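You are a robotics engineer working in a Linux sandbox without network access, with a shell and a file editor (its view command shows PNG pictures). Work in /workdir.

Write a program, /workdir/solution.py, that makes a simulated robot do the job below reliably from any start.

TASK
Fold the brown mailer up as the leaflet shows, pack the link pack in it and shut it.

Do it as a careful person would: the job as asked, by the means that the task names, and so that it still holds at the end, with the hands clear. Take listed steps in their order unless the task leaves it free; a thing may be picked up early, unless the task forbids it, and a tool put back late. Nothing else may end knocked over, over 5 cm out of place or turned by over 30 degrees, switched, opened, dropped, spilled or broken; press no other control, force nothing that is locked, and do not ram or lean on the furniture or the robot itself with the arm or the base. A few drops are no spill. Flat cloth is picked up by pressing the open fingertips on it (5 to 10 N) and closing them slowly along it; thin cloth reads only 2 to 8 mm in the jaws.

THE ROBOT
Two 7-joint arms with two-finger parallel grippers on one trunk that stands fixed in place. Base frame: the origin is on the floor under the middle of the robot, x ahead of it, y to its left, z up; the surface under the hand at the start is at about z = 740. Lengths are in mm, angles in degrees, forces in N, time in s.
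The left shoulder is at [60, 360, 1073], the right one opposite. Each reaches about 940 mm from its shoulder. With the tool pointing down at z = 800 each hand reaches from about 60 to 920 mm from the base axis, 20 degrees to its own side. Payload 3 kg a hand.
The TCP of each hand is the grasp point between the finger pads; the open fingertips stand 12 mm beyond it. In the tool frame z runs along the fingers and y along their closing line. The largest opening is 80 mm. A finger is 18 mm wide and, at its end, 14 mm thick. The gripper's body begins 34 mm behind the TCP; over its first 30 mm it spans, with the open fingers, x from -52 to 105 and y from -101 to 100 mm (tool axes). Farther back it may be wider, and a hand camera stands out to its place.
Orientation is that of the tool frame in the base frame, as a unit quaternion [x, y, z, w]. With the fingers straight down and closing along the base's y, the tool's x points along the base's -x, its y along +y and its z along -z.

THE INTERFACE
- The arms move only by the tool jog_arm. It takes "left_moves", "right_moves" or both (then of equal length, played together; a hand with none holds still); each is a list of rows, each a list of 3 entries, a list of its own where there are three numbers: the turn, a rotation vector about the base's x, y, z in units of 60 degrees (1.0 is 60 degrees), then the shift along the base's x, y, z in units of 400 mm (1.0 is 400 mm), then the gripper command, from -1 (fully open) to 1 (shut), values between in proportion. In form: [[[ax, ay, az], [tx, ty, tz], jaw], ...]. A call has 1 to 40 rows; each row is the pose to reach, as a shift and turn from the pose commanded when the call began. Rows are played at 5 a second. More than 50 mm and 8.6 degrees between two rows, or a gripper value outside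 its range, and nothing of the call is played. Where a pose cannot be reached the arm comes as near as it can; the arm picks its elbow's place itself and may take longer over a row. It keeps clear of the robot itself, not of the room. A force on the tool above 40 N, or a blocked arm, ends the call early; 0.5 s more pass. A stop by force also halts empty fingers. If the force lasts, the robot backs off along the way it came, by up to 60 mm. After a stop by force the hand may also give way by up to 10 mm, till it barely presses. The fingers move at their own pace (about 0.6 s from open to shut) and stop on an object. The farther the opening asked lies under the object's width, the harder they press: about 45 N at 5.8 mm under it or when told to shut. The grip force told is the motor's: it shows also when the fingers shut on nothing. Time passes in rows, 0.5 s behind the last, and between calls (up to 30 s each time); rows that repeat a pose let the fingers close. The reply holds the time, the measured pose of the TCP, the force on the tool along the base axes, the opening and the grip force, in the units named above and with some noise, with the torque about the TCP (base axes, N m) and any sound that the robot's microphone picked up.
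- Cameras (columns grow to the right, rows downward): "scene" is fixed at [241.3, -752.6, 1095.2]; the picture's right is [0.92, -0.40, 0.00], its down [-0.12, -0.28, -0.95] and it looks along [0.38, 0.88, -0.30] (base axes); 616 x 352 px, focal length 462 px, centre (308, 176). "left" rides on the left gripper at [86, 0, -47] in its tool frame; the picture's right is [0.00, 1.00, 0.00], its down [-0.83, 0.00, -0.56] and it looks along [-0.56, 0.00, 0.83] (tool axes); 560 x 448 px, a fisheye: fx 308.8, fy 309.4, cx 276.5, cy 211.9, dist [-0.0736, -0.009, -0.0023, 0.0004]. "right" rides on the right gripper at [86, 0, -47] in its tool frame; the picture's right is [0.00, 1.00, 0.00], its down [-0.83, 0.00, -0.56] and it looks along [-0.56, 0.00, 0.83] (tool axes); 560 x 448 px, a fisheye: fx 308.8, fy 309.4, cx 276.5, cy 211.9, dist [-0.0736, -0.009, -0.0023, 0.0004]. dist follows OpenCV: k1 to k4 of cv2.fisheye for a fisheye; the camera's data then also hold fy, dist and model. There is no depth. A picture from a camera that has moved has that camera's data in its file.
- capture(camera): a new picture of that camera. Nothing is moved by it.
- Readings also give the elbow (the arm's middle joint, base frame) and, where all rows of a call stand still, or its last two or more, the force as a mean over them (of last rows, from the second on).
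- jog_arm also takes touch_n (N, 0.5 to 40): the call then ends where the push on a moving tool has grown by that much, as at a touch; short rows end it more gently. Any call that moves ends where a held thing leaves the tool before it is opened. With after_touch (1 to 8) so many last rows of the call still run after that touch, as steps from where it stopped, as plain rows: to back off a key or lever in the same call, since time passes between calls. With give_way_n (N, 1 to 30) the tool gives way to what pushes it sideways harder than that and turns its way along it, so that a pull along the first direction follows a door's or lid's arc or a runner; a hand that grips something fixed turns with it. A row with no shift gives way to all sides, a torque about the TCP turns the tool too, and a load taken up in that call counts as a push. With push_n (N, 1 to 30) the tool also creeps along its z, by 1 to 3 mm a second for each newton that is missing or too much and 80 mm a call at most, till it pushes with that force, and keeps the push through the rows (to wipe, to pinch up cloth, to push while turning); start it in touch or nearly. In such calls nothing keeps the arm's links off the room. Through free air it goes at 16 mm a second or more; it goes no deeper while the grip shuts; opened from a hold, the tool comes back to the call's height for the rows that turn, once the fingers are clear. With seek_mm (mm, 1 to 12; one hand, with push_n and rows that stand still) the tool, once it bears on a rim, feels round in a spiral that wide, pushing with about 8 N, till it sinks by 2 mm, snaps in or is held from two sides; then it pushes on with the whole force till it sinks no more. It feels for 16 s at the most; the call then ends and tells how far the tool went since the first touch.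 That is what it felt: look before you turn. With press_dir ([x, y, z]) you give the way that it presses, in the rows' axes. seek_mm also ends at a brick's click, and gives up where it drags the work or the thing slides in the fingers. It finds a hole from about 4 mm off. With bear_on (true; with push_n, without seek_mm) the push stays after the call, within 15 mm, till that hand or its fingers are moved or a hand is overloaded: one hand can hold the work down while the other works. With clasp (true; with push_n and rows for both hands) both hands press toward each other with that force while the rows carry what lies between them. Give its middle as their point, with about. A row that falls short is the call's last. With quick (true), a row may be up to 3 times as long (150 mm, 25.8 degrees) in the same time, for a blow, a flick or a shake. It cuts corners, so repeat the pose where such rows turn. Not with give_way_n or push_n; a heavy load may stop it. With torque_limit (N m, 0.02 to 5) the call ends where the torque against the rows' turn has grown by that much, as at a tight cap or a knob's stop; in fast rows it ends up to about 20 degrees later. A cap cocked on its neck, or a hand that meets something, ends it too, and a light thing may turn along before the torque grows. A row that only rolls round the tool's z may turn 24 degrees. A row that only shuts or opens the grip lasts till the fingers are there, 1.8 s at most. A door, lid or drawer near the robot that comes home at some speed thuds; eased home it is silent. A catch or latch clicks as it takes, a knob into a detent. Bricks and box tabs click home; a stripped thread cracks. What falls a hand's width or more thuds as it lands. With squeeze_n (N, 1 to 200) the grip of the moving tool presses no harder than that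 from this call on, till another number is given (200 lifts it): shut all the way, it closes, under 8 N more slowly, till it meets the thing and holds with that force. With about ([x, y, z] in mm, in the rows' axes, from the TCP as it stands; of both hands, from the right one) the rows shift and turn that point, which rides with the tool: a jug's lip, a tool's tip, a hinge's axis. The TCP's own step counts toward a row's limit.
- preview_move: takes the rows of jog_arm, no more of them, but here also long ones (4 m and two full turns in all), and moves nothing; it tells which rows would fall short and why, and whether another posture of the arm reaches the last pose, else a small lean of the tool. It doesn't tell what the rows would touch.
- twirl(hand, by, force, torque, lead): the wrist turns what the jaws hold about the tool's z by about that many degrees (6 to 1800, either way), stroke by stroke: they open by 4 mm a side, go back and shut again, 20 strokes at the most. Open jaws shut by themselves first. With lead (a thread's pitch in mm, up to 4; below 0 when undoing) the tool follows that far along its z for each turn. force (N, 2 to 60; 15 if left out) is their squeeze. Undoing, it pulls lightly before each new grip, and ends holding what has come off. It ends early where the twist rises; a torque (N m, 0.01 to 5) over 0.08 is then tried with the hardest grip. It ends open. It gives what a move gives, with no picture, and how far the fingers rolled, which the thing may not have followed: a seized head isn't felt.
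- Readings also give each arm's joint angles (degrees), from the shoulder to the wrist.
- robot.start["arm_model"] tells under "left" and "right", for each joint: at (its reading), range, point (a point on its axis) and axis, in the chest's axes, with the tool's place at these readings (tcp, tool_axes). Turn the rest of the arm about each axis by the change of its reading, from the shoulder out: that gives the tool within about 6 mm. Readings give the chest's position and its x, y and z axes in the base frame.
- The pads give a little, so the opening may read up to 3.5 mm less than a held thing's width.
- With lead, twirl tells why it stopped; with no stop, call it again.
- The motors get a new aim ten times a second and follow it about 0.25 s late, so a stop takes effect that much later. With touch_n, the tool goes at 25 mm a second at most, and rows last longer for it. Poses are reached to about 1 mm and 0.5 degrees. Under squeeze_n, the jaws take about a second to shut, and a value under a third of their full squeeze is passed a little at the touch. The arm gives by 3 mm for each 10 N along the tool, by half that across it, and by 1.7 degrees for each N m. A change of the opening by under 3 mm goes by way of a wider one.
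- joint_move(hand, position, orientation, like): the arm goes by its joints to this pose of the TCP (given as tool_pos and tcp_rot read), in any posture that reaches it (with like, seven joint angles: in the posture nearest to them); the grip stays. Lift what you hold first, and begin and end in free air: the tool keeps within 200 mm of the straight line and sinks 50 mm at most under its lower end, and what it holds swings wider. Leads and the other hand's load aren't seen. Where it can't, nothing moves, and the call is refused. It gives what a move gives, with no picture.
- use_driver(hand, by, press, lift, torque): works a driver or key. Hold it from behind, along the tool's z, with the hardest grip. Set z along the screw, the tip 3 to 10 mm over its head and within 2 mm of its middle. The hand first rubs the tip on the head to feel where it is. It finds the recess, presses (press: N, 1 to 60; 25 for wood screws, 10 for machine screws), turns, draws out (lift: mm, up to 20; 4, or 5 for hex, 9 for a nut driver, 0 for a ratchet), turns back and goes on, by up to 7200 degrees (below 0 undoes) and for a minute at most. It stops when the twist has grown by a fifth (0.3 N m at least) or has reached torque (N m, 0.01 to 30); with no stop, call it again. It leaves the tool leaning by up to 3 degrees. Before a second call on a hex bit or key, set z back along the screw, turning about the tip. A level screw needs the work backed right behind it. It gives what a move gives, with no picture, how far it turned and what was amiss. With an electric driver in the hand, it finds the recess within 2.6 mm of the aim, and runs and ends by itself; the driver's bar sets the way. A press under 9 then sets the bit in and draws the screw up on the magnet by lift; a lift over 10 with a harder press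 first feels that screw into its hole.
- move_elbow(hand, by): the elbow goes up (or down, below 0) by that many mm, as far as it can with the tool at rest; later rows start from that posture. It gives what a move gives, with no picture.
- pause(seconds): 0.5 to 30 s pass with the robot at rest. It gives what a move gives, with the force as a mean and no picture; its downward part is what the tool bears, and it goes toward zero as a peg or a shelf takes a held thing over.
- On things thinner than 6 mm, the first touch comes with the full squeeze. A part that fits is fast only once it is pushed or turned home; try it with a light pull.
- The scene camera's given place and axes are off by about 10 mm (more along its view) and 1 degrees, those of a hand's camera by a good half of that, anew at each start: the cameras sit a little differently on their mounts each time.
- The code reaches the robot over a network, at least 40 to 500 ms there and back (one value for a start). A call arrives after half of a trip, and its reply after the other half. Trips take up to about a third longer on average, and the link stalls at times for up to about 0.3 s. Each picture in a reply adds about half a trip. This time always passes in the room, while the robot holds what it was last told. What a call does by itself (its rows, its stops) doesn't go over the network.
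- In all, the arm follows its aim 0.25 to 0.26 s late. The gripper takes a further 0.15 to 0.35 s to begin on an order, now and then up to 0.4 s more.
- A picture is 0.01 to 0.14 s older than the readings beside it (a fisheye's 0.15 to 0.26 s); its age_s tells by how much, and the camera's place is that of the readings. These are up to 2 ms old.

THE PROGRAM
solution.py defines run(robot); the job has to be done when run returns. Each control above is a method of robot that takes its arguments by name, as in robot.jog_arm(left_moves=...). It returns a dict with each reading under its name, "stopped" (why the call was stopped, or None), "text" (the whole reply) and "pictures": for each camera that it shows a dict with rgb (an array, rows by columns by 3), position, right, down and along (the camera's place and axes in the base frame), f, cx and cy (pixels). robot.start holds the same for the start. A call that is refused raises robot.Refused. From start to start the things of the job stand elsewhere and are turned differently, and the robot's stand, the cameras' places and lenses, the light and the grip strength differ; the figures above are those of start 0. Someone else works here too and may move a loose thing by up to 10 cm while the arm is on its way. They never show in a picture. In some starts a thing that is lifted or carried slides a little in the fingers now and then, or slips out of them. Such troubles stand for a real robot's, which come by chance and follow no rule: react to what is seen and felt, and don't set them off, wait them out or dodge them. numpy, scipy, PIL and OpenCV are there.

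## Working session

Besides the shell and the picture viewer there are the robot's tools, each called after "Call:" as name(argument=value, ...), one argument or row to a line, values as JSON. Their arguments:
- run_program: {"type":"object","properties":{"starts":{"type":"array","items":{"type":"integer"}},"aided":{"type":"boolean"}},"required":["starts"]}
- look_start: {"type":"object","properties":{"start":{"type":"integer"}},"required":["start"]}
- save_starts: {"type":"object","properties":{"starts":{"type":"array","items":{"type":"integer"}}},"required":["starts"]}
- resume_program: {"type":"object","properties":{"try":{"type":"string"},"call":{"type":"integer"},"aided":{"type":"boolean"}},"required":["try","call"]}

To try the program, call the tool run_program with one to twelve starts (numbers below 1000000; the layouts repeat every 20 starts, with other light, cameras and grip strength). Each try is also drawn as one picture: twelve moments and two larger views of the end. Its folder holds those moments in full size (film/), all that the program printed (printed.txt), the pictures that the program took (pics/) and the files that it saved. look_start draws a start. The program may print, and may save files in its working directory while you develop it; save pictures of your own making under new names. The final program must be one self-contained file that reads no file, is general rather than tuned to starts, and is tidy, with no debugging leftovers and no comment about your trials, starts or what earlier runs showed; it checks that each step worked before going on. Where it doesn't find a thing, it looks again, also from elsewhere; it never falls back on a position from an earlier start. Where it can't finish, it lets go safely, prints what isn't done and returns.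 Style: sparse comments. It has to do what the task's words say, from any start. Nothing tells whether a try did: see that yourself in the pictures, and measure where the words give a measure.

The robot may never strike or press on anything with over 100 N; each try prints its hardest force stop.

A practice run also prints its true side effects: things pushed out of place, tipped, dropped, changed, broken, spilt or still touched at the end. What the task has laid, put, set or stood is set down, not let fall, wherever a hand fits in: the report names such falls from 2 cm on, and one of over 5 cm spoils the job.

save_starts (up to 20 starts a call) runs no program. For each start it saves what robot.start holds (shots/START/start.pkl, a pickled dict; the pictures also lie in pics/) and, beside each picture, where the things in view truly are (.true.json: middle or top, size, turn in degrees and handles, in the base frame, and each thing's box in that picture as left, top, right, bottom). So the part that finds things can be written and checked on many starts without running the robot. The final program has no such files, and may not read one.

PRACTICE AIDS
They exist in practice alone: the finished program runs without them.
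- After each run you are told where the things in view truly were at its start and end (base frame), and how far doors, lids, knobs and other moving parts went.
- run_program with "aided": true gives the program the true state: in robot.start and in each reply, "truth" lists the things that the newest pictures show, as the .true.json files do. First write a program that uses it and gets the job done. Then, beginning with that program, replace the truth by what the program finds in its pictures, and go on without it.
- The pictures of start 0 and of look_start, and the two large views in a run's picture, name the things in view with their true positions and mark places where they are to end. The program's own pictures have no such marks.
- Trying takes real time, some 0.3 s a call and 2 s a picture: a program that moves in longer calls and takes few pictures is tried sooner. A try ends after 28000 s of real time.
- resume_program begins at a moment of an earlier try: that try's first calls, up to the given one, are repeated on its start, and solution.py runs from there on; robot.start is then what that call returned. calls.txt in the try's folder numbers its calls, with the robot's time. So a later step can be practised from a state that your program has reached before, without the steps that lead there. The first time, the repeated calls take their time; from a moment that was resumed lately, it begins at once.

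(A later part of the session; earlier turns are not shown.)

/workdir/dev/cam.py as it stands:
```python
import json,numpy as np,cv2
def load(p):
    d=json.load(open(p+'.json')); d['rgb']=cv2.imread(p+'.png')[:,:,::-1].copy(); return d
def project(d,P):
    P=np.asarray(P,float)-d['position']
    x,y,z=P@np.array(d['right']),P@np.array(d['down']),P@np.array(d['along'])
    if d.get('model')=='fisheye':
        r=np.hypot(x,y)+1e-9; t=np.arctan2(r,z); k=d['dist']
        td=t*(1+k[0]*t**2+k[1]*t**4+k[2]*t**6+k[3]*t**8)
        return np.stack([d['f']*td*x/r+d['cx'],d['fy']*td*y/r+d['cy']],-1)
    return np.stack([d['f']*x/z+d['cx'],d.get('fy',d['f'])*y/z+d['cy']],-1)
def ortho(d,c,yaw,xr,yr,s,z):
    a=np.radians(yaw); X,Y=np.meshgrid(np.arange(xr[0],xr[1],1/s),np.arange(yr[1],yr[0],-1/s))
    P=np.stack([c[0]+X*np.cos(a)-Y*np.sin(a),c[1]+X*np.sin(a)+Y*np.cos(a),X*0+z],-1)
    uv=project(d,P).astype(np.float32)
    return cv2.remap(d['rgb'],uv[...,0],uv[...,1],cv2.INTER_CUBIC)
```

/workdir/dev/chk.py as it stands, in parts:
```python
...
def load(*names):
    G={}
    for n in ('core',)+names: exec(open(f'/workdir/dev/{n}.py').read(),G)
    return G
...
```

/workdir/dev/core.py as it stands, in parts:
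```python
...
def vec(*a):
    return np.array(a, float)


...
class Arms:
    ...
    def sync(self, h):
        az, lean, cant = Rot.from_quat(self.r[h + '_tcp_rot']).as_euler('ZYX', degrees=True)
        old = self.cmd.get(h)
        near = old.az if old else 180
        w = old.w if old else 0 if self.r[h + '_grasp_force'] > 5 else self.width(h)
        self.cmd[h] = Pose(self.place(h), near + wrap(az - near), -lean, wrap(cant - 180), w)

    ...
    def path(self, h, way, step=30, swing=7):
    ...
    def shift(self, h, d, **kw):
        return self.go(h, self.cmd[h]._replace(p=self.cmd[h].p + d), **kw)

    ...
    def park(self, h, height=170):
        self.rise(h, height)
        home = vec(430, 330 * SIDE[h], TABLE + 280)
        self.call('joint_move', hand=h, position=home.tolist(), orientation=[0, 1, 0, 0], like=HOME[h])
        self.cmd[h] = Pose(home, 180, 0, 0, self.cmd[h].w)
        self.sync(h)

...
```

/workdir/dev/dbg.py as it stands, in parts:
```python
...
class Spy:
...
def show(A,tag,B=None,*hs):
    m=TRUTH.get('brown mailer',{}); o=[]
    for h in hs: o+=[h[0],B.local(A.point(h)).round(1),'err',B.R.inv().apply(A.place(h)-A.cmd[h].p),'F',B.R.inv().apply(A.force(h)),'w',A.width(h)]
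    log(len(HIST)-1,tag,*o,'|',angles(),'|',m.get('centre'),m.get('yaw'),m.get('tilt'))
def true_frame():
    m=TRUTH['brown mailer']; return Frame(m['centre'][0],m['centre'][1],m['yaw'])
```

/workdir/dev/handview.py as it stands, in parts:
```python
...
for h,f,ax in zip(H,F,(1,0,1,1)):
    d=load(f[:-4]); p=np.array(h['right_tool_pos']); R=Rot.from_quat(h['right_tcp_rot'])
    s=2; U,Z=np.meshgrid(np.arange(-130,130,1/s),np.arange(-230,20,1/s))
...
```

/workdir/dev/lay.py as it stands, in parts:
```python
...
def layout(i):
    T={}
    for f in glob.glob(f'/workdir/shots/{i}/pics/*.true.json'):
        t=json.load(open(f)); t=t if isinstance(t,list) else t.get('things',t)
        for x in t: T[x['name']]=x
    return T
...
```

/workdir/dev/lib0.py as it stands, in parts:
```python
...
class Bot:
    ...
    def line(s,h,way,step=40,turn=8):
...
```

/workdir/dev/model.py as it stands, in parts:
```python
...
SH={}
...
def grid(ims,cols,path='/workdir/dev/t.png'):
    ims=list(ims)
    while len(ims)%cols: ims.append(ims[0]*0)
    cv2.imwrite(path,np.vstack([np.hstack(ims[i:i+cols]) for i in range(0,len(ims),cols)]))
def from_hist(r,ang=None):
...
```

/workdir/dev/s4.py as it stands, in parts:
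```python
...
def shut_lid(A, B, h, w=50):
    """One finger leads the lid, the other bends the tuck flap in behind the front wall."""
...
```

Call:
resume_program(
  try="043_start16",
  call=248,
  aided=true,
)

```text
start 16: the program crashed; ended at 638 s after 91 calls; force stops 0; side effects: mailer right roll is still touched; picture: runs/045_start16/film.png
truly, at the start (base frame, mm): brown mailer middle [464.0, -106.0, 741.0], turned -148.0 degrees; link pack middle [446.0, 184.0, 755.0], turned -1.0 degrees; brown mailer inside top [466.0, -109.0, 743.0], turned -148.0 degrees; brown mailer right lid wing middle [468.0, -281.0, 741.0], turned to 0.0 degrees (shut 90.0, open 0.0); brown mailer tuck flap middle [580.0, -293.0, 741.0], turned to -0.0 degrees (shut 90.0, open 0.0); brown mailer lid middle [543.0, -233.0, 741.0], turned to -0.0 degrees (shut 90.0, open 0.0); brown mailer right back ear middle [416.0, -222.0, 741.0], turned to 0.0 degrees (shut 90.0, open 0.0); brown mailer back wall middle [504.0, -170.0, 741.0], turned to -0.0 degrees (shut 90.0, open 0.0); brown mailer left lid wing middle [619.0, -187.0, 741.0], turned to 0.0 degrees (shut 90.0, open 0.0); brown mailer right outer wall middle [373.0, -162.0, 741.0], turned to -0.0 degrees (shut 90.0, open 0.0); brown mailer right wall top middle [350.0, -177.0, 741.0], turned to -0.0 degrees (shut 90.0, open 0.0); brown mailer left back ear middle [590.0, -115.0, 741.0], turned to 0.0 degrees (shut 90.0, open 0.0); brown mailer right inner wall middle [327.0, -191.0, 741.0], turned to 0.0 degrees (shut 90.0, open 0.0); brown mailer left front ear middle [512.0, 11.0, 741.0], turned to -0.0 degrees (shut 90.0, open 0.0); brown mailer left outer wall middle [556.0, -49.0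, 741.0], turned to -0.0 degrees (shut 90.0, open 0.0); brown mailer right front ear middle [339.0, -96.0, 741.0], turned to -0.0 degrees (shut 90.0, open 0.0)
truly, at the end (base frame, mm): brown mailer middle [470.0, -90.0, 741.0], turned -90.0 degrees; link pack middle [470.0, -91.0, 758.0], turned -90.0 degrees; brown mailer inside top [474.0, -90.0, 743.0], turned -90.0 degrees; brown mailer right wall top middle [470.0, -170.0, 789.0], turned to 94.9 degrees (shut 90.0, open 0.0); brown mailer right outer wall middle [470.0, -173.0, 766.0], turned to 89.4 degrees (shut 90.0, open 0.0); brown mailer right inner wall middle [470.0, -166.0, 766.0], turned to 84.2 degrees (shut 90.0, open 0.0); brown mailer right back ear middle [500.0, -170.0, 765.0], turned to 89.4 degrees (shut 90.0, open 0.0); brown mailer right front ear middle [440.0, -170.0, 765.0], turned to 89.4 degrees (shut 90.0, open 0.0); brown mailer right lid wing middle [550.0, -161.0, 836.0], turned to 93.0 degrees (shut 90.0, open 0.0); brown mailer left lid wing middle [549.0, -18.0, 836.0], turned to 91.1 degrees (shut 90.0, open 0.0); brown mailer back wall middle [522.0, -90.0, 766.0], turned to 88.3 degrees (shut 90.0, open 0.0); brown mailer front wall middle [417.0, -90.0, 765.0], turned to 86.8 degrees (shut 90.0, open 0.0); brown mailer tuck flap middle [594.0, -90.0, 876.0], turned to 56.2 degrees (shut 90.0, open 0.0); brown mailer lid middle [560.0, -90.0, 823.0], turned to -46.4 degrees (shut 90.0, open 0.0); brown mailer left inner wall middle [470.0, -13.0, 766.0], turned to 88.4 degrees (shut 90.0, open 0.0); brown mailer left wall top middle [470.0, -10.0, 789.0], turned to 90.8 degrees (shut 90.0, open 0.0)
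truly, parts that move: brown mailer right lid wing turns from 90 (shut) to 0 (open) degrees: 0 at the start, 0 to 163 on the way, 93 at the end; brown mailer tuck flap turns from 90 (shut) to 0 (open) degrees: -0 at the start, -0 to 111.4 on the way, 56.2 at the end; brown mailer lid turns from 90 (shut) to 0 (open) degrees: -0 at the start, -89.2 to 1.4 on the way, -46.4 at the end; brown mailer right back ear turns from 90 (shut) to 0 (open) degrees: 0 at the start, 0 to 89.7 on the way, 89.4 at the end; brown mailer back wall turns from 90 (shut) to 0 (open) degrees: -0 at the start, -0 to 88.6 on the way, 88.3 at the end; brown mailer left lid wing turns from 90 (shut) to 0 (open) degrees: 0 at the start, 0 to 164.8 on the way, 91.1 at the end; brown mailer right outer wall turns from 90 (shut) to 0 (open) degrees: -0 at the start, -0 to 90.3 on the way, 89.4 at the end; brown mailer right wall top turns from 90 (shut) to 0 (open) degrees: -0 at the start, -0 to 94.9 on the way, 94.9 at the end
Traceback (most recent call last):
  File "solution.py", line 572, in run
    shut_lid(A,B,'left'); A.robot.capture(camera='right'); A.park('left'); A.shift('right',vec(0,0,15),step=4); A.park('right'); A.robot.pause(seconds=5); A.robot.capture(camera='scene'); show(A,'end')
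    ~~~~~~~~^^^^^^^^^^^^
  File "solution.py", line 549, in shut_lid
    A.travel(h, behind(-78, 130), 200)
    ~~~~~~~~^^^^^^^^^^^^^^^^^^^^^^^^^^
  File "solution.py", line 197, in travel
    raise Trouble('the %s arm was stopped on its way' % h)
<run_path>.Trouble: the left arm was stopped on its way
```

```bash
cd /workdir; ./lq | grep -v ' wing [0-9l r]'; ./clr - 16; tail -2 $(ls -d runs/*|tail -1)/calls.txt
```

```text
1 start | bw=88 fw=87 liw=108 lwt=70 | [472,-175,741] -90.0 0
3 astride l [-71.3,-3,10.1] F [-0.2,-1.5,0.4] w 29.4 | bw=88 fw=87 liw=108 lwt=70 | [472,-175,741] -90.0 0
4 shut l [-73.5,-3.2,10.2] F [0.4,-0.5,0.7] w 24.9 | bw=88 fw=87 liw=108 lwt=70 | [472,-175,741] -90.0 0
5 shut l [-75.4,-2.8,11.2] F [0.3,-0,-0.3] w 20.2 | bw=88 fw=87 liw=108 lwt=70 | [472,-175,741] -90.0 0
6 shut l [-77.8,-2.6,11.3] F [-0.4,-0.3,-0.5] w 14.9 | bw=88 fw=87 liw=108 lwt=70 | [472,-175,741] -90.0 0
7 shut l [-80.1,-2.7,11.2] F [-0.2,0.1,-0.1] w 9.0 | bw=88 fw=87 liw=111 lwt=69 | [472,-175,742] -90.0 0
8 shut l [-80.3,-1.9,11.1] F [0,1,-0.4] w 8.9 | bw=88 fw=87 liw=110 lwt=70 | [473,-175,742] -90.0 0
9 light l [-80.2,-2,11] F [0.2,-0,0.4] w 9.4 | bw=88 fw=87 liw=110 lwt=70 | [473,-175,742] -90.0 0
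6.9
  text 10 heard: click
10 down l [-79.1,-1,4.3] F [-5.6,-5.2,25.3] w 9.4 | bw=88 fw=87 | [473,-176,742] -90.0 1
12 done l [-80.7,-1.7,52.4] F [0.7,0.4,-0.4] w 40.5 | bw=88 fw=87 | [474,-177,741] -90.0 0
20 tuck held r [19.3,54.1,161.6] F [0.1,-0.1,1.4] w 2.8 | bw=88 fw=87 | [473,-176,742] -90.0 0
  STOP 30 stopped in row 1 (left hand): the held thing left the tool; the commanded pose is now the measured one
31 squeezed l [-55.2,49.4,106.7] F [1.2,0.3,-0.5] w 7.6 | bw=88 fw=87 lW=165 | [471,-177,742] -89.0 0
34 out l [-152.6,49.8,105.7] F [0,0.8,-0.4] w 32.0 | bw=88 fw=87 lW=91 | [472,-177,742] -90.0 0
44 tuck held l [-20.2,53.4,161.3] F [-2,-0.1,3.9] w 2.8 | bw=88 fw=87 lW=91 | [472,-177,742] -90.0 0
47 moved l [-19.3,54.3,161.1] F [2.4,-0.5,4.3] w 2.8 | bw=88 fw=87 lW=91 | [472,-91,742] -90.0 0
58 squeezed r [55.7,50,104.5] F [2.9,1,0.1] w 8.1 | bw=88 fw=87 lW=91 rW=163 tf=2 | [469,-90,742] -90.0 1
61 out r [152.2,50.3,104.8] F [-0.1,0.1,-0.1] w 32.5 | bw=88 fw=87 lW=91 rW=93 tf=2 | [469,-90,742] -90.0 1
65 box held r [78.2,1.2,58.8] F [0.1,-2.3,21.2] w 60.7 | bw=88 fw=87 lW=91 rW=93 tf=2 | [469,-90,742] -90.0 0
66 open -20 l [-19.6,84.9,157.1] F [0.3,-2.6,-0.5] w 2.7 | bw=85 fw=87 lW=91 l=-12 rW=93 tf=18 | [469,-90,742] -90.0 0
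67 open -40 l [-20,115,141.6] F [0.5,-2.1,2.5] w 2.7 | bw=85 fw=87 lW=91 l=-31 rW=93 tf=42 | [470,-90,741] -90.0 0
68 open -60 l [-19.8,138.1,115.9] F [1.5,0.8,4.6] w 2.7 | bw=85 fw=87 lW=91 l=-52 rW=93 tf=68 | [470,-90,741] -90.0 0
69 open -80 l [-20.2,150.3,84.3] F [1.1,4.7,3.7] w 2.6 | bw=85 fw=87 lW=91 l=-71 rW=93 tf=92 | [470,-90,741] -90.0 0
70 open -95 l [-20.6,150.5,56.6] F [0.6,3.6,3.2] w 2.8 | bw=87 fw=87 lW=91 l=-89 rW=93 tf=111 | [470,-90,741] -90.0 0
71 eased l [-20.3,132.8,120.4] F [0.4,-0.7,0.4] w 2.8 | bw=89 fw=87 lW=91 l=-53 riw=84 rW=93 rwt=95 tf=59 | [470,-90,742] -90.0 0
73 opened l [-27.3,129.4,169.3] F [0.1,-0.1,-0.7] w 39.2 | bw=88 fw=87 lW=91 l=-46 riw=84 rW=93 rwt=95 tf=56 | [470,-90,742] -90.0 0
79 pack l [-274.7,-24.3,20.8] F [0.1,-1.1,3.4] w 50.7 | bw=88 fw=87 lW=91 l=-46 riw=84 rW=93 rwt=95 tf=56 | [470,-90,742] -90.0 0
81 over l [1,0.9,90.4] F [-0.3,0.1,-1.2] w 50.7 | bw=88 fw=87 lW=91 l=-46 riw=84 rW=93 rwt=95 tf=56 | [470,-90,742] -90.0 0
{'name': 'link pack','centre': [471,-92,824],'size': [95,52,30],'yaw': -90,'tilt': 0,'foot_top_z': [809,839]}
82 down l [0.6,0,59.5] F [-0.5,0.1,-1.5] w 50.7 | bw=88 fw=87 lW=91 l=-46 riw=84 rW=93 rwt=95 tf=56 | [470,-90,742] -90.0 0
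83 down l [0.1,-0.4,44.4] F [-0.3,0.3,-0.3] w 50.7 | bw=88 fw=87 lW=91 l=-46 riw=84 rW=93 rwt=95 tf=56 | [470,-90,742] -90.0 0
84 down l [0.3,-0,36.3] F [0.9,-0.3,-0.5] w 50.7 | bw=88 fw=87 lW=91 l=-46 riw=84 rW=93 rwt=95 tf=56 | [470,-90,742] -90.0 0
85 down l [-0.3,-0.6,29.1] F [-1.1,-0.6,-0.1] w 50.7 | bw=88 fw=87 lW=91 l=-46 riw=84 rW=93 rwt=95 tf=56 | [470,-90,741] -90.0 0
86 let l [-0.2,-0.1,28.7] F [-0.6,-0.2,0.5] w 56.4 | bw=88 fw=87 lW=91 l=-46 riw=84 rW=93 rwt=95 tf=56 | [470,-90,741] -90.0 0
{'name': 'link pack','centre': [470,-90,758],'size': [95,52,30],'yaw': -90,'tilt': 0,'foot_top_z': [743,773]}
87 up l [-0.4,0.7,90.3] F [0,0.1,-0.9] w 56.4 | bw=88 fw=87 lW=91 l=-46 riw=84 rW=93 rwt=95 tf=56 | [470,-90,741] -90.0 0
{'name': 'link pack','centre': [470,-90,758],'size': [95,52,30],'yaw': -90,'tilt': 0,'foot_top_z': [743,773]}
  STOP 91 stopped in row 18 (left hand): the arm was blocked (forearm on something outside); the commanded pose is now the measured one
  ELBOW 91 left [303.6,443.2,1275.5]
  text 91 the left forearm leant on something,up to 30 N
1.5:L:bbox-tuck flap 6.0; 10:L:bbox-lid 2.4; 10:L:bbox-left lid wing 2.4; 10:L:body-left wall top -1.1; 10:L:body-left inner wall 0.6; 10:L:body-left outer wall 0.4; 72:L:body-tuck flap 4.8; 80.5:L:body-left lid wing 2.4; 86:L:body-lid -9.9
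338 631.6 s jog_arm
339 638.0 s jog_arm
```

```bash
cd /workdir; python3 - <<'E'
import pickle,sys,numpy as np
sys.path.insert(0,'dev')
from model import *
H=pickle.load(open('runs/045_start16/hist.pkl','rb'))
for i in (79,81,87,90,91):
    r=H[i]; print(i,r['left_tool_pos'],r['left_joint angles'],r['left_elbow'])
S=from_hist(H[91])
for n in S.T:
    if n.startswith('L:'):
        P=SH[n]@S.T[n][0].T+S.T[n][1]; print(n,P.min(0).round(),P.max(0).round())
E
./mont - 'film/*' 3 0.7 '-3:'
```

```text
79 [445.7, 184.7, 773.1] [11.2, 20.3, 9.5, 149.3, -17.7, 11.1, 36.3] [237.2, 308.4, 1338.2]
81 [470.9, -91.0, 842.7] [15.7, 34.8, 33.1, 112.7, -28.7, 40.8, -23.7] [278.0, 252.0, 1292.0]
87 [470.6, -89.6, 842.6] [15.9, 34.4, 32.7, 113.1, -28.4, 40.5, -23.8] [274.8, 253.4, 1295.7]
90 [472.5, -88.0, 941.3] [11.2, 24.0, 38.8, 112.5, -19.7, 49.9, -29.5] [233.0, 270.9, 1335.1]
91 [577.1, 3.2, 939.8] [-35.4, 45.1, 66.7, 122.3, -108.6, 20.9, -87.2] [303.6, 443.2, 1275.5]
L:body [465. -71. 929.] [ 610.  147. 1065.]
L:bbox [490.   8. 935.] [544.  61. 988.]
L:cam [ 605.   -4. 1024.] [ 634.   32. 1053.]
L:stalk [ 546.   10. 1026.] [ 619.   48. 1050.]
L:l7 [457.   9. 990.] [ 561.  112. 1089.]
L:bulge [ 511.   62. 1019.] [ 600.  126. 1083.]
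L:f+ [529. -38. 932.] [581.  -0. 989.]
L:f- [558.  19. 915.] [605.  67. 970.]
L:l6a [ 401.   29. 1027.] [ 535.  158. 1167.]
L:l6b [ 437.  116. 1005.] [ 562.  228. 1132.]
L:l5 [ 419.  106. 1050.] [ 621.  365. 1228.]
L:l4 [ 250.  266. 1126.] [ 454.  488. 1329.]
L:el [ 224.  340. 1172.] [ 388.  543. 1373.]
L:up [  10.  304. 1030.] [ 292.  545. 1340.]
/workdir/runs/045_start16 3
```

View /workdir/runs/045_start16/film.png

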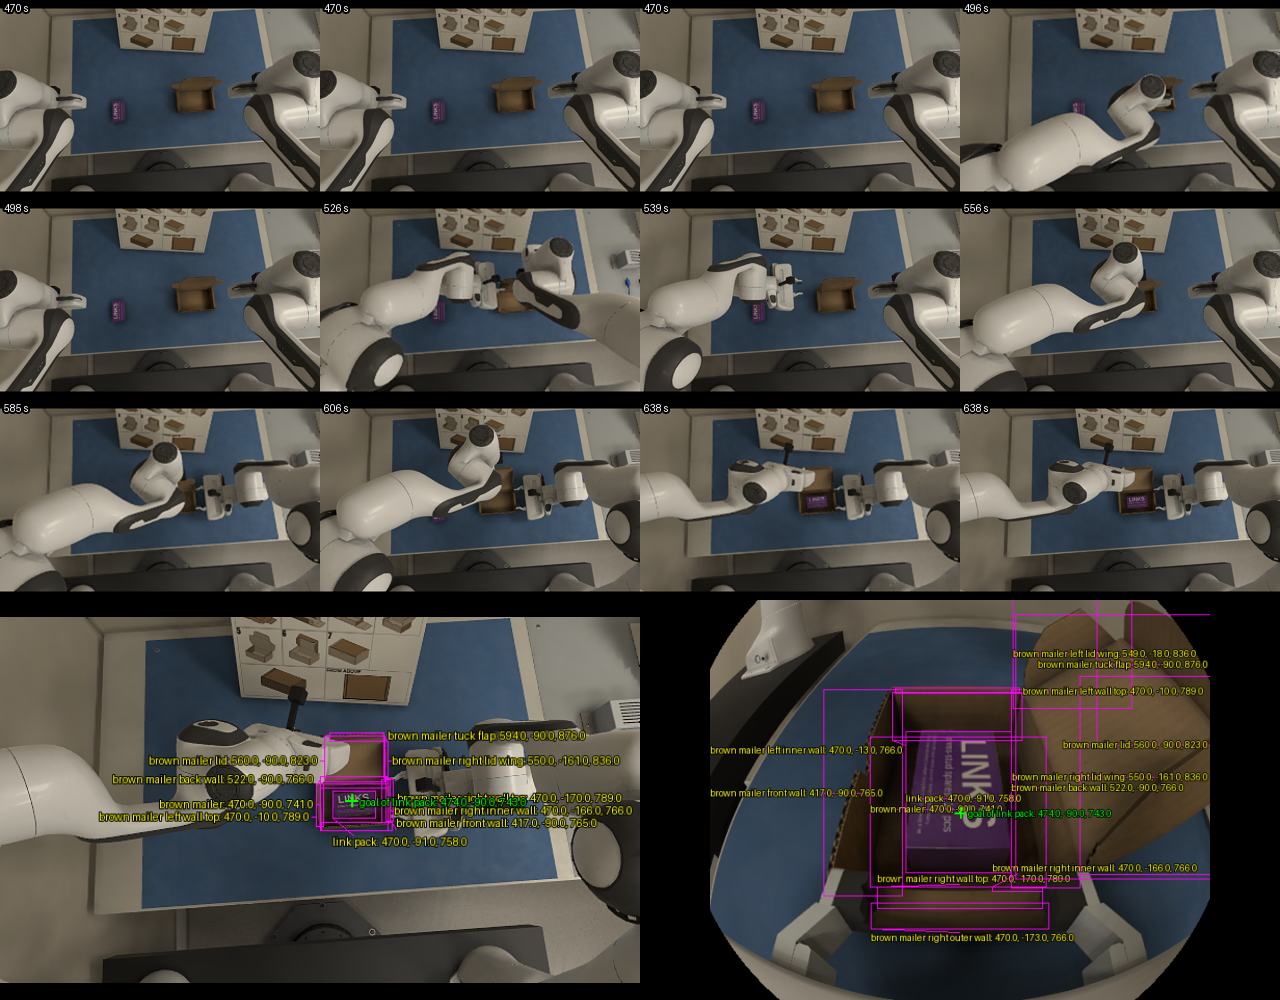

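```bash
cd /workdir
cat > dev/e23.py <<'E'
def run(robot):
    A=Arms(Spy(robot)); A.park('left',200); A.robot.capture(camera='scene'); B=true_frame()
    shut_lid(A,B,'left'); A.robot.capture(camera='right'); A.robot.capture(camera='left'); A.park('left'); A.sync('right'); A.shift('right',vec(0,0,15),step=4); A.park('right'); A.robot.pause(seconds=5); A.robot.capture(camera='scene'); show(A,'end')
E
./mk core dbg s1 s2 s3 s4 e23
```

```text
(no output)
```

Call:
resume_program(
  try="045_start16",
  call=337,
  aided=true,
)

```text
start 16: the program crashed; ended at 638 s after 4 calls; force stops 0; side effects: mailer right roll is still touched; picture: runs/046_start16/film.png
truly, at the start (base frame, mm): brown mailer middle [464.0, -106.0, 741.0], turned -148.0 degrees; link pack middle [446.0, 184.0, 755.0], turned -1.0 degrees; brown mailer inside top [466.0, -109.0, 743.0], turned -148.0 degrees; brown mailer right lid wing middle [468.0, -281.0, 741.0], turned to 0.0 degrees (shut 90.0, open 0.0); brown mailer tuck flap middle [580.0, -293.0, 741.0], turned to -0.0 degrees (shut 90.0, open 0.0); brown mailer lid middle [543.0, -233.0, 741.0], turned to -0.0 degrees (shut 90.0, open 0.0); brown mailer right back ear middle [416.0, -222.0, 741.0], turned to 0.0 degrees (shut 90.0, open 0.0); brown mailer back wall middle [504.0, -170.0, 741.0], turned to -0.0 degrees (shut 90.0, open 0.0); brown mailer left lid wing middle [619.0, -187.0, 741.0], turned to 0.0 degrees (shut 90.0, open 0.0); brown mailer right outer wall middle [373.0, -162.0, 741.0], turned to -0.0 degrees (shut 90.0, open 0.0); brown mailer right wall top middle [350.0, -177.0, 741.0], turned to -0.0 degrees (shut 90.0, open 0.0); brown mailer left back ear middle [590.0,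 -115.0, 741.0], turned to 0.0 degrees (shut 90.0, open 0.0); brown mailer right inner wall middle [327.0, -191.0, 741.0], turned to 0.0 degrees (shut 90.0, open 0.0); brown mailer left front ear middle [512.0, 11.0, 741.0], turned to -0.0 degrees (shut 90.0, open 0.0); brown mailer left outer wall middle [556.0, -49.0, 741.0], turned to -0.0 degrees (shut 90.0, open 0.0); brown mailer right front ear middle [339.0, -96.0, 741.0], turned to -0.0 degrees (shut 90.0, open 0.0)
truly, at the end (base frame, mm): brown mailer middle [471.0, -89.0, 741.0], turned -90.0 degrees; link pack middle [470.0, -89.0, 758.0], turned -90.0 degrees; brown mailer inside top [475.0, -89.0, 743.0], turned -90.0 degrees; brown mailer right wall top middle [471.0, -170.0, 789.0], turned to 94.7 degrees (shut 90.0, open 0.0); brown mailer right outer wall middle [471.0, -173.0, 766.0], turned to 89.4 degrees (shut 90.0, open 0.0); brown mailer right inner wall middle [471.0, -166.0, 766.0], turned to 84.4 degrees (shut 90.0, open 0.0); brown mailer right front ear middle [441.0, -170.0, 765.0], turned to 89.4 degrees (shut 90.0, open 0.0); brown mailer right back ear middle [501.0, -170.0, 764.0], turned to 89.4 degrees (shut 90.0, open 0.0); brown mailer right lid wing middle [549.0, -161.0, 837.0], turned to 90.3 degrees (shut 90.0, open 0.0); brown mailer back wall middle [523.0, -89.0, 766.0], turned to 89.8 degrees (shut 90.0, open 0.0); brown mailer front wall middle [418.0, -90.0, 765.0], turned to 86.8 degrees (shut 90.0, open 0.0); brown mailer lid middle [560.0, -89.0, 823.0], turned to -47.3 degrees (shut 90.0, open 0.0); brown mailer tuck flap middle [593.0, -90.0, 877.0], turned to 56.2 degrees (shut 90.0, open 0.0); brown mailer left inner wall middle [471.0, -13.0, 766.0], turned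 to 88.4 degrees (shut 90.0, open 0.0); brown mailer left wall top middle [471.0, -9.0, 789.0], turned to 90.8 degrees (shut 90.0, open 0.0); brown mailer left front ear middle [440.0, -9.0, 765.0], turned to 89.4 degrees (shut 90.0, open 0.0)
truly, parts that move: brown mailer right lid wing turns from 90 (shut) to 0 (open) degrees: 0 at the start, 0 to 163.9 on the way, 90.3 at the end; brown mailer tuck flap turns from 90 (shut) to 0 (open) degrees: -0 at the start, -0 to 110.8 on the way, 56.2 at the end; brown mailer lid turns from 90 (shut) to 0 (open) degrees: -0 at the start, -90.6 to 1.4 on the way, -47.3 at the end; brown mailer right back ear turns from 90 (shut) to 0 (open) degrees: 0 at the start, 0 to 89.6 on the way, 89.4 at the end; brown mailer back wall turns from 90 (shut) to 0 (open) degrees: -0 at the start, -0 to 90.2 on the way, 89.8 at the end; brown mailer left lid wing turns from 90 (shut) to 0 (open) degrees: 0 at the start, 0 to 163.1 on the way, 90 at the end; brown mailer right outer wall turns from 90 (shut) to 0 (open) degrees: -0 at the start, -0 to 90.1 on the way, 89.4 at the end; brown mailer right wall top turns from 90 (shut) to 0 (open) degrees: -0 at the start, -0 to 94.7 on the way, 94.7 at the end
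Traceback (most recent call last):
  File "solution.py", line 561, in run
    shut_lid(A,B,'left'); A.robot.capture(camera='right'); A.robot.capture(camera='left'); A.park('left'); A.sync('right'); A.shift('right',vec(0,0,15),step=4); A.park('right'); A.robot.pause(seconds=5); A.robot.capture(camera='scene'); show(A,'end')
    ~~~~~~~~^^^^^^^^^^^^
  File "solution.py", line 549, in shut_lid
    A.travel(h, behind(-78, 130), 200)
    ~~~~~~~~^^^^^^^^^^^^^^^^^^^^^^^^^^
  File "solution.py", line 197, in travel
    raise Trouble('the %s arm was stopped on its way' % h)
<run_path>.Trouble: the left arm was stopped on its way
```

```bash
cd /workdir; ./lq | grep -v ' wing [0-9l r]'; ./clr - 16; tail -2 $(ls -d runs/*|tail -1)/calls.txt; ./mont - 'pics/*' 2 1
```

```text
  STOP 4 stopped in row 2 (left hand): the arm was blocked (forearm on something outside); the commanded pose is now the measured one
  ELBOW 4 left [-8.4,421,1387]
  text 4 the left forearm leant on something,up to 50 N

340 634.8 s capture
341 637.6 s jog_arm
/workdir/runs/046_start16 2
```

```bash
cd /workdir; python3 - <<'E'
import cv2,numpy as np
o=[]
for i in range(20):
    im=cv2.imread(f'shots/{i}/pics/000_scene.png'); im=np.clip(im*min(2,235/np.percentile(im,99)),0,255).astype(np.uint8)
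    im=cv2.resize(im,(460,263),interpolation=cv2.INTER_AREA); cv2.putText(im,str(i),(3,16),0,.6,(0,255,255),2); o.append(im)
cv2.imwrite('dev/t.png',np.vstack([np.hstack(o[i:i+4]) for i in range(0,20,4)]))
E
```

```text
(no output)
```

View /workdir/dev/t.png

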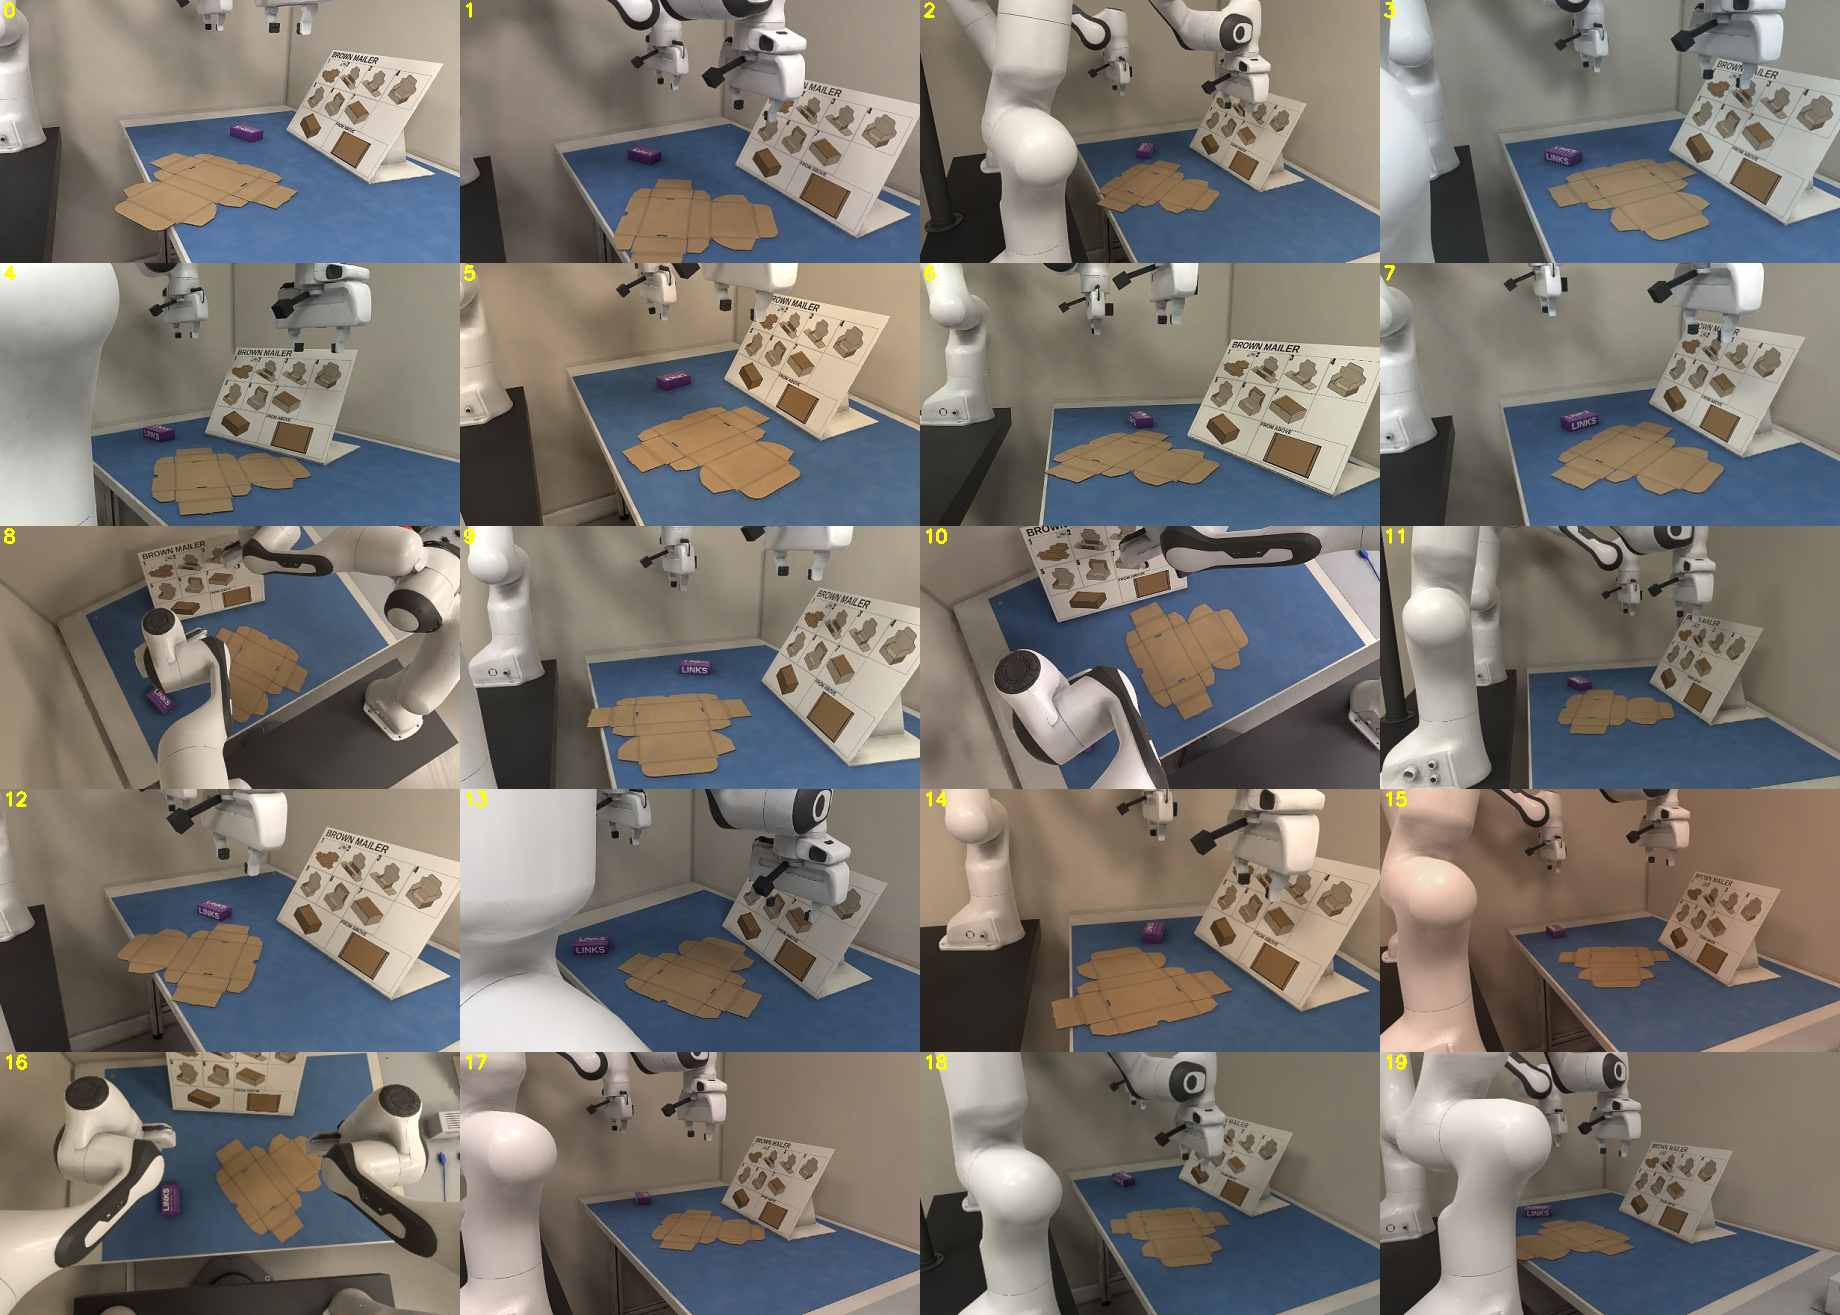

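```bash
cd /workdir/dev; cat > c2.py <<'E'
from lay import *
from cam import *
import pickle
out=[]
for i in range(20):
    T=layout(i); l=T.get('leaflet'); m=T['brown mailer']; p=T['link pack']; s=pickle.load(open(f'../shots/{i}/start.pkl','rb'))
    print(i,'leaf',l['centre'],l['yaw'],'| box',m['centre'],m['yaw'],'| pack',p['centre'],p['yaw'],'| L',np.round(s['left_tool_pos']).astype(int),np.round(s['right_tool_pos']).astype(int),[k for k in T if not k.startswith(('brown','link','leaf'))])
    ims=[]
    for c in('left','right'):
        d=load(f'/workdir/shots/{i}/pics/000_{c}'); ims.append(ortho(d,(550,0),-90,(-750,750),(-400,550),0.24,740))
    im=ims[0].copy(); im[:,180:]=ims[1][:,180:]; im=np.clip(im[:,:,::-1]*1.3,0,255).astype(np.uint8).copy()
    for y in(500,600,-500): cv2.line(im,(int((750-y)*.24),0),(int((750-y)*.24),400),(0,255,255),1)
    cv2.putText(im,str(i),(3,13),0,.5,(0,0,255),2); out.append(im)
grid(out,5)
E
python3 c2.py
```

```text
Traceback (most recent call last):
  File "/workdir/dev/c2.py", line 7, in <module>
    print(i,'leaf',l['centre'],l['yaw'],'| box',m['centre'],m['yaw'],'| pack',p['centre'],p['yaw'],'| L',np.round(s['left_tool_pos']).astype(int),np.round(s['right_tool_pos']).astype(int),[k for k in T if not k.startswith(('brown','link','leaf'))])
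                   ~^^^^^^^^^^
TypeError: 'NoneType' object is not subscriptable
```

View /workdir/dev/t.png

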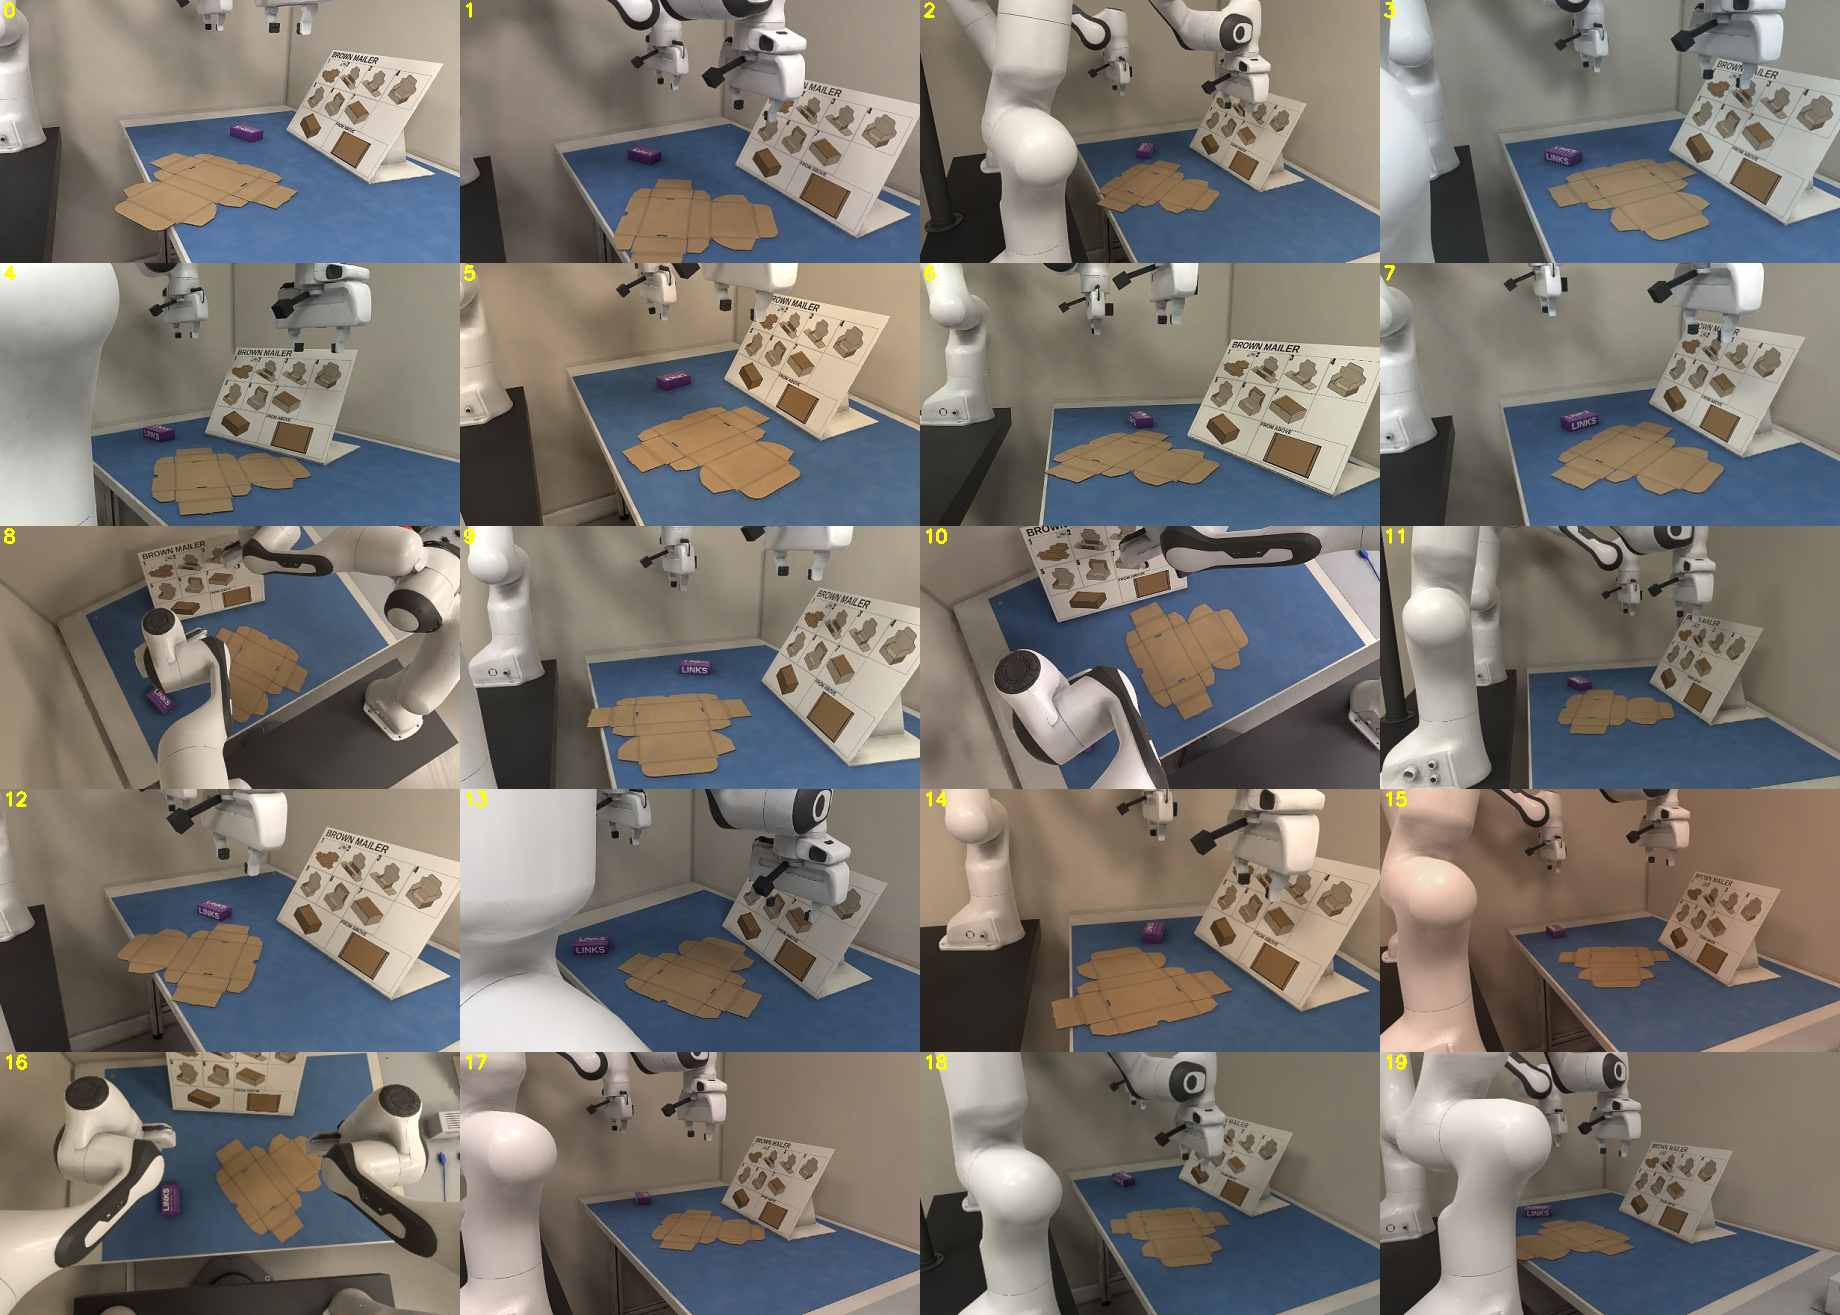

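```bash
cd /workdir/dev; sed -i "s/l=T.get('leaflet');/l=T.get('leaflet',dict(centre=None,yaw=None));/" c2.py; python3 c2.py && python3 -c "
from lay import *
print(layout(0)['leaflet'])"
```

```text
0 leaf None None | box [512.0, -82.0, 741.0] 119.0 | pack [705.0, 158.0, 755.0] 112.0 | L [ 625  233 1076] [ 580 -240 1078] []
1 leaf [890.0, -162.0, 873.0] -91.0 | box [491.0, -103.0, 741.0] -124.0 | pack [579.0, 228.0, 755.0] 115.0 | L [654 212 979] [ 609 -238 1010] []
2 leaf [801.0, 53.0, 873.0] -86.0 | box [409.0, 27.0, 741.0] -142.0 | pack [502.0, 256.0, 755.0] 55.0 | L [415 315 993] [ 621 -155 1017] []
3 leaf [799.0, -20.0, 873.0] -90.0 | box [502.0, 66.0, 741.0] -177.0 | pack [399.0, 254.0, 755.0] -56.0 | L [537 390 978] [ 595 -144 1027] []
4 leaf [744.0, 14.0, 873.0] -81.0 | box [422.0, -69.0, 741.0] -118.0 | pack [486.0, 260.0, 755.0] -82.0 | L [ 570  225 1051] [ 569 -269 1022] []
5 leaf None None | box [530.0, -34.0, 741.0] -170.0 | pack [593.0, 280.0, 755.0] -172.0 | L [545 264 975] [ 511 -204 1064] []
6 leaf [840.0, -117.0, 873.0] -71.0 | box [472.0, -36.0, 741.0] -135.0 | pack [579.0, 200.0, 755.0] -85.0 | L [ 451  266 1023] [ 554 -167 1055] []
7 leaf None None | box [560.0, 83.0, 741.0] -148.0 | pack [510.0, 269.0, 755.0] 15.0 | L [ 454  327 1060] [ 639 -133 1049] []
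8 leaf [753.0, -2.0, 873.0] -105.0 | box [411.0, -36.0, 741.0] 32.0 | pack [449.0, 352.0, 755.0] -164.0 | L [ 454  242 1052] [ 665 -125  999] []
9 leaf [786.0, -165.0, 873.0] -99.0 | box [422.0, -45.0, 741.0] 169.0 | pack [577.0, 206.0, 755.0] -28.0 | L [ 531  227 1008] [ 608 -236 1072] []
10 leaf [768.0, 120.0, 873.0] -101.0 | box [456.0, 94.0, 741.0] 178.0 | pack [365.0, 436.0, 755.0] -133.0 | L [399 398 991] [ 617   41 1019] []
11 leaf [781.0, -41.0, 873.0] -86.0 | box [415.0, -59.0, 741.0] -107.0 | pack [398.0, 171.0, 755.0] 110.0 | L [ 619  291 1006] [ 642 -207 1044] []
12 leaf None None | box [515.0, -56.0, 741.0] 48.0 | pack [620.0, 176.0, 755.0] -64.0 | L [ 537  230 1051] [ 458 -245 1043] []
13 leaf [840.0, -104.0, 873.0] -105.0 | box [512.0, -30.0, 741.0] -72.0 | pack [412.0, 262.0, 755.0] -37.0 | L [ 514  216 1059] [ 607 -232  984] []
14 leaf [755.0, 66.0, 873.0] -80.0 | box [414.0, -41.0, 741.0] 9.0 | pack [501.0, 265.0, 755.0] 70.0 | L [ 517  298 1033] [ 566 -178 1009] []
15 leaf [897.0, -163.0, 873.0] -98.0 | box [607.0, -3.0, 741.0] 154.0 | pack [518.0, 335.0, 755.0] 89.0 | L [ 525  352 1012] [ 674 -162 1078] []
16 leaf None None | box [464.0, -106.0, 741.0] -148.0 | pack [446.0, 184.0, 755.0] -1.0 | L [ 542  214 1002] [ 506 -300  976] []
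17 leaf None None | box [598.0, -18.0, 742.0] -131.0 | pack [580.0, 340.0, 755.0] -104.0 | L [ 462  256 1046] [ 563 -133 1054] []
18 leaf None None | box [521.0, -39.0, 741.0] 167.0 | pack [502.0, 355.0, 755.0] -78.0 | L [ 557  326 1060] [ 520 -173  989] []
19 leaf [816.0, -56.0, 873.0] -99.0 | box [479.0, 0.0, 741.0] 94.0 | pack [473.0, 294.0, 755.0] -28.0 | L [ 558  341 1004] [ 525  -91 1008] []Traceback (most recent call last):
  File "<string>", line 3, in <module>
    print(layout(0)['leaflet'])
          ~~~~~~~~~^^^^^^^^^^^
KeyError: 'leaflet'
```

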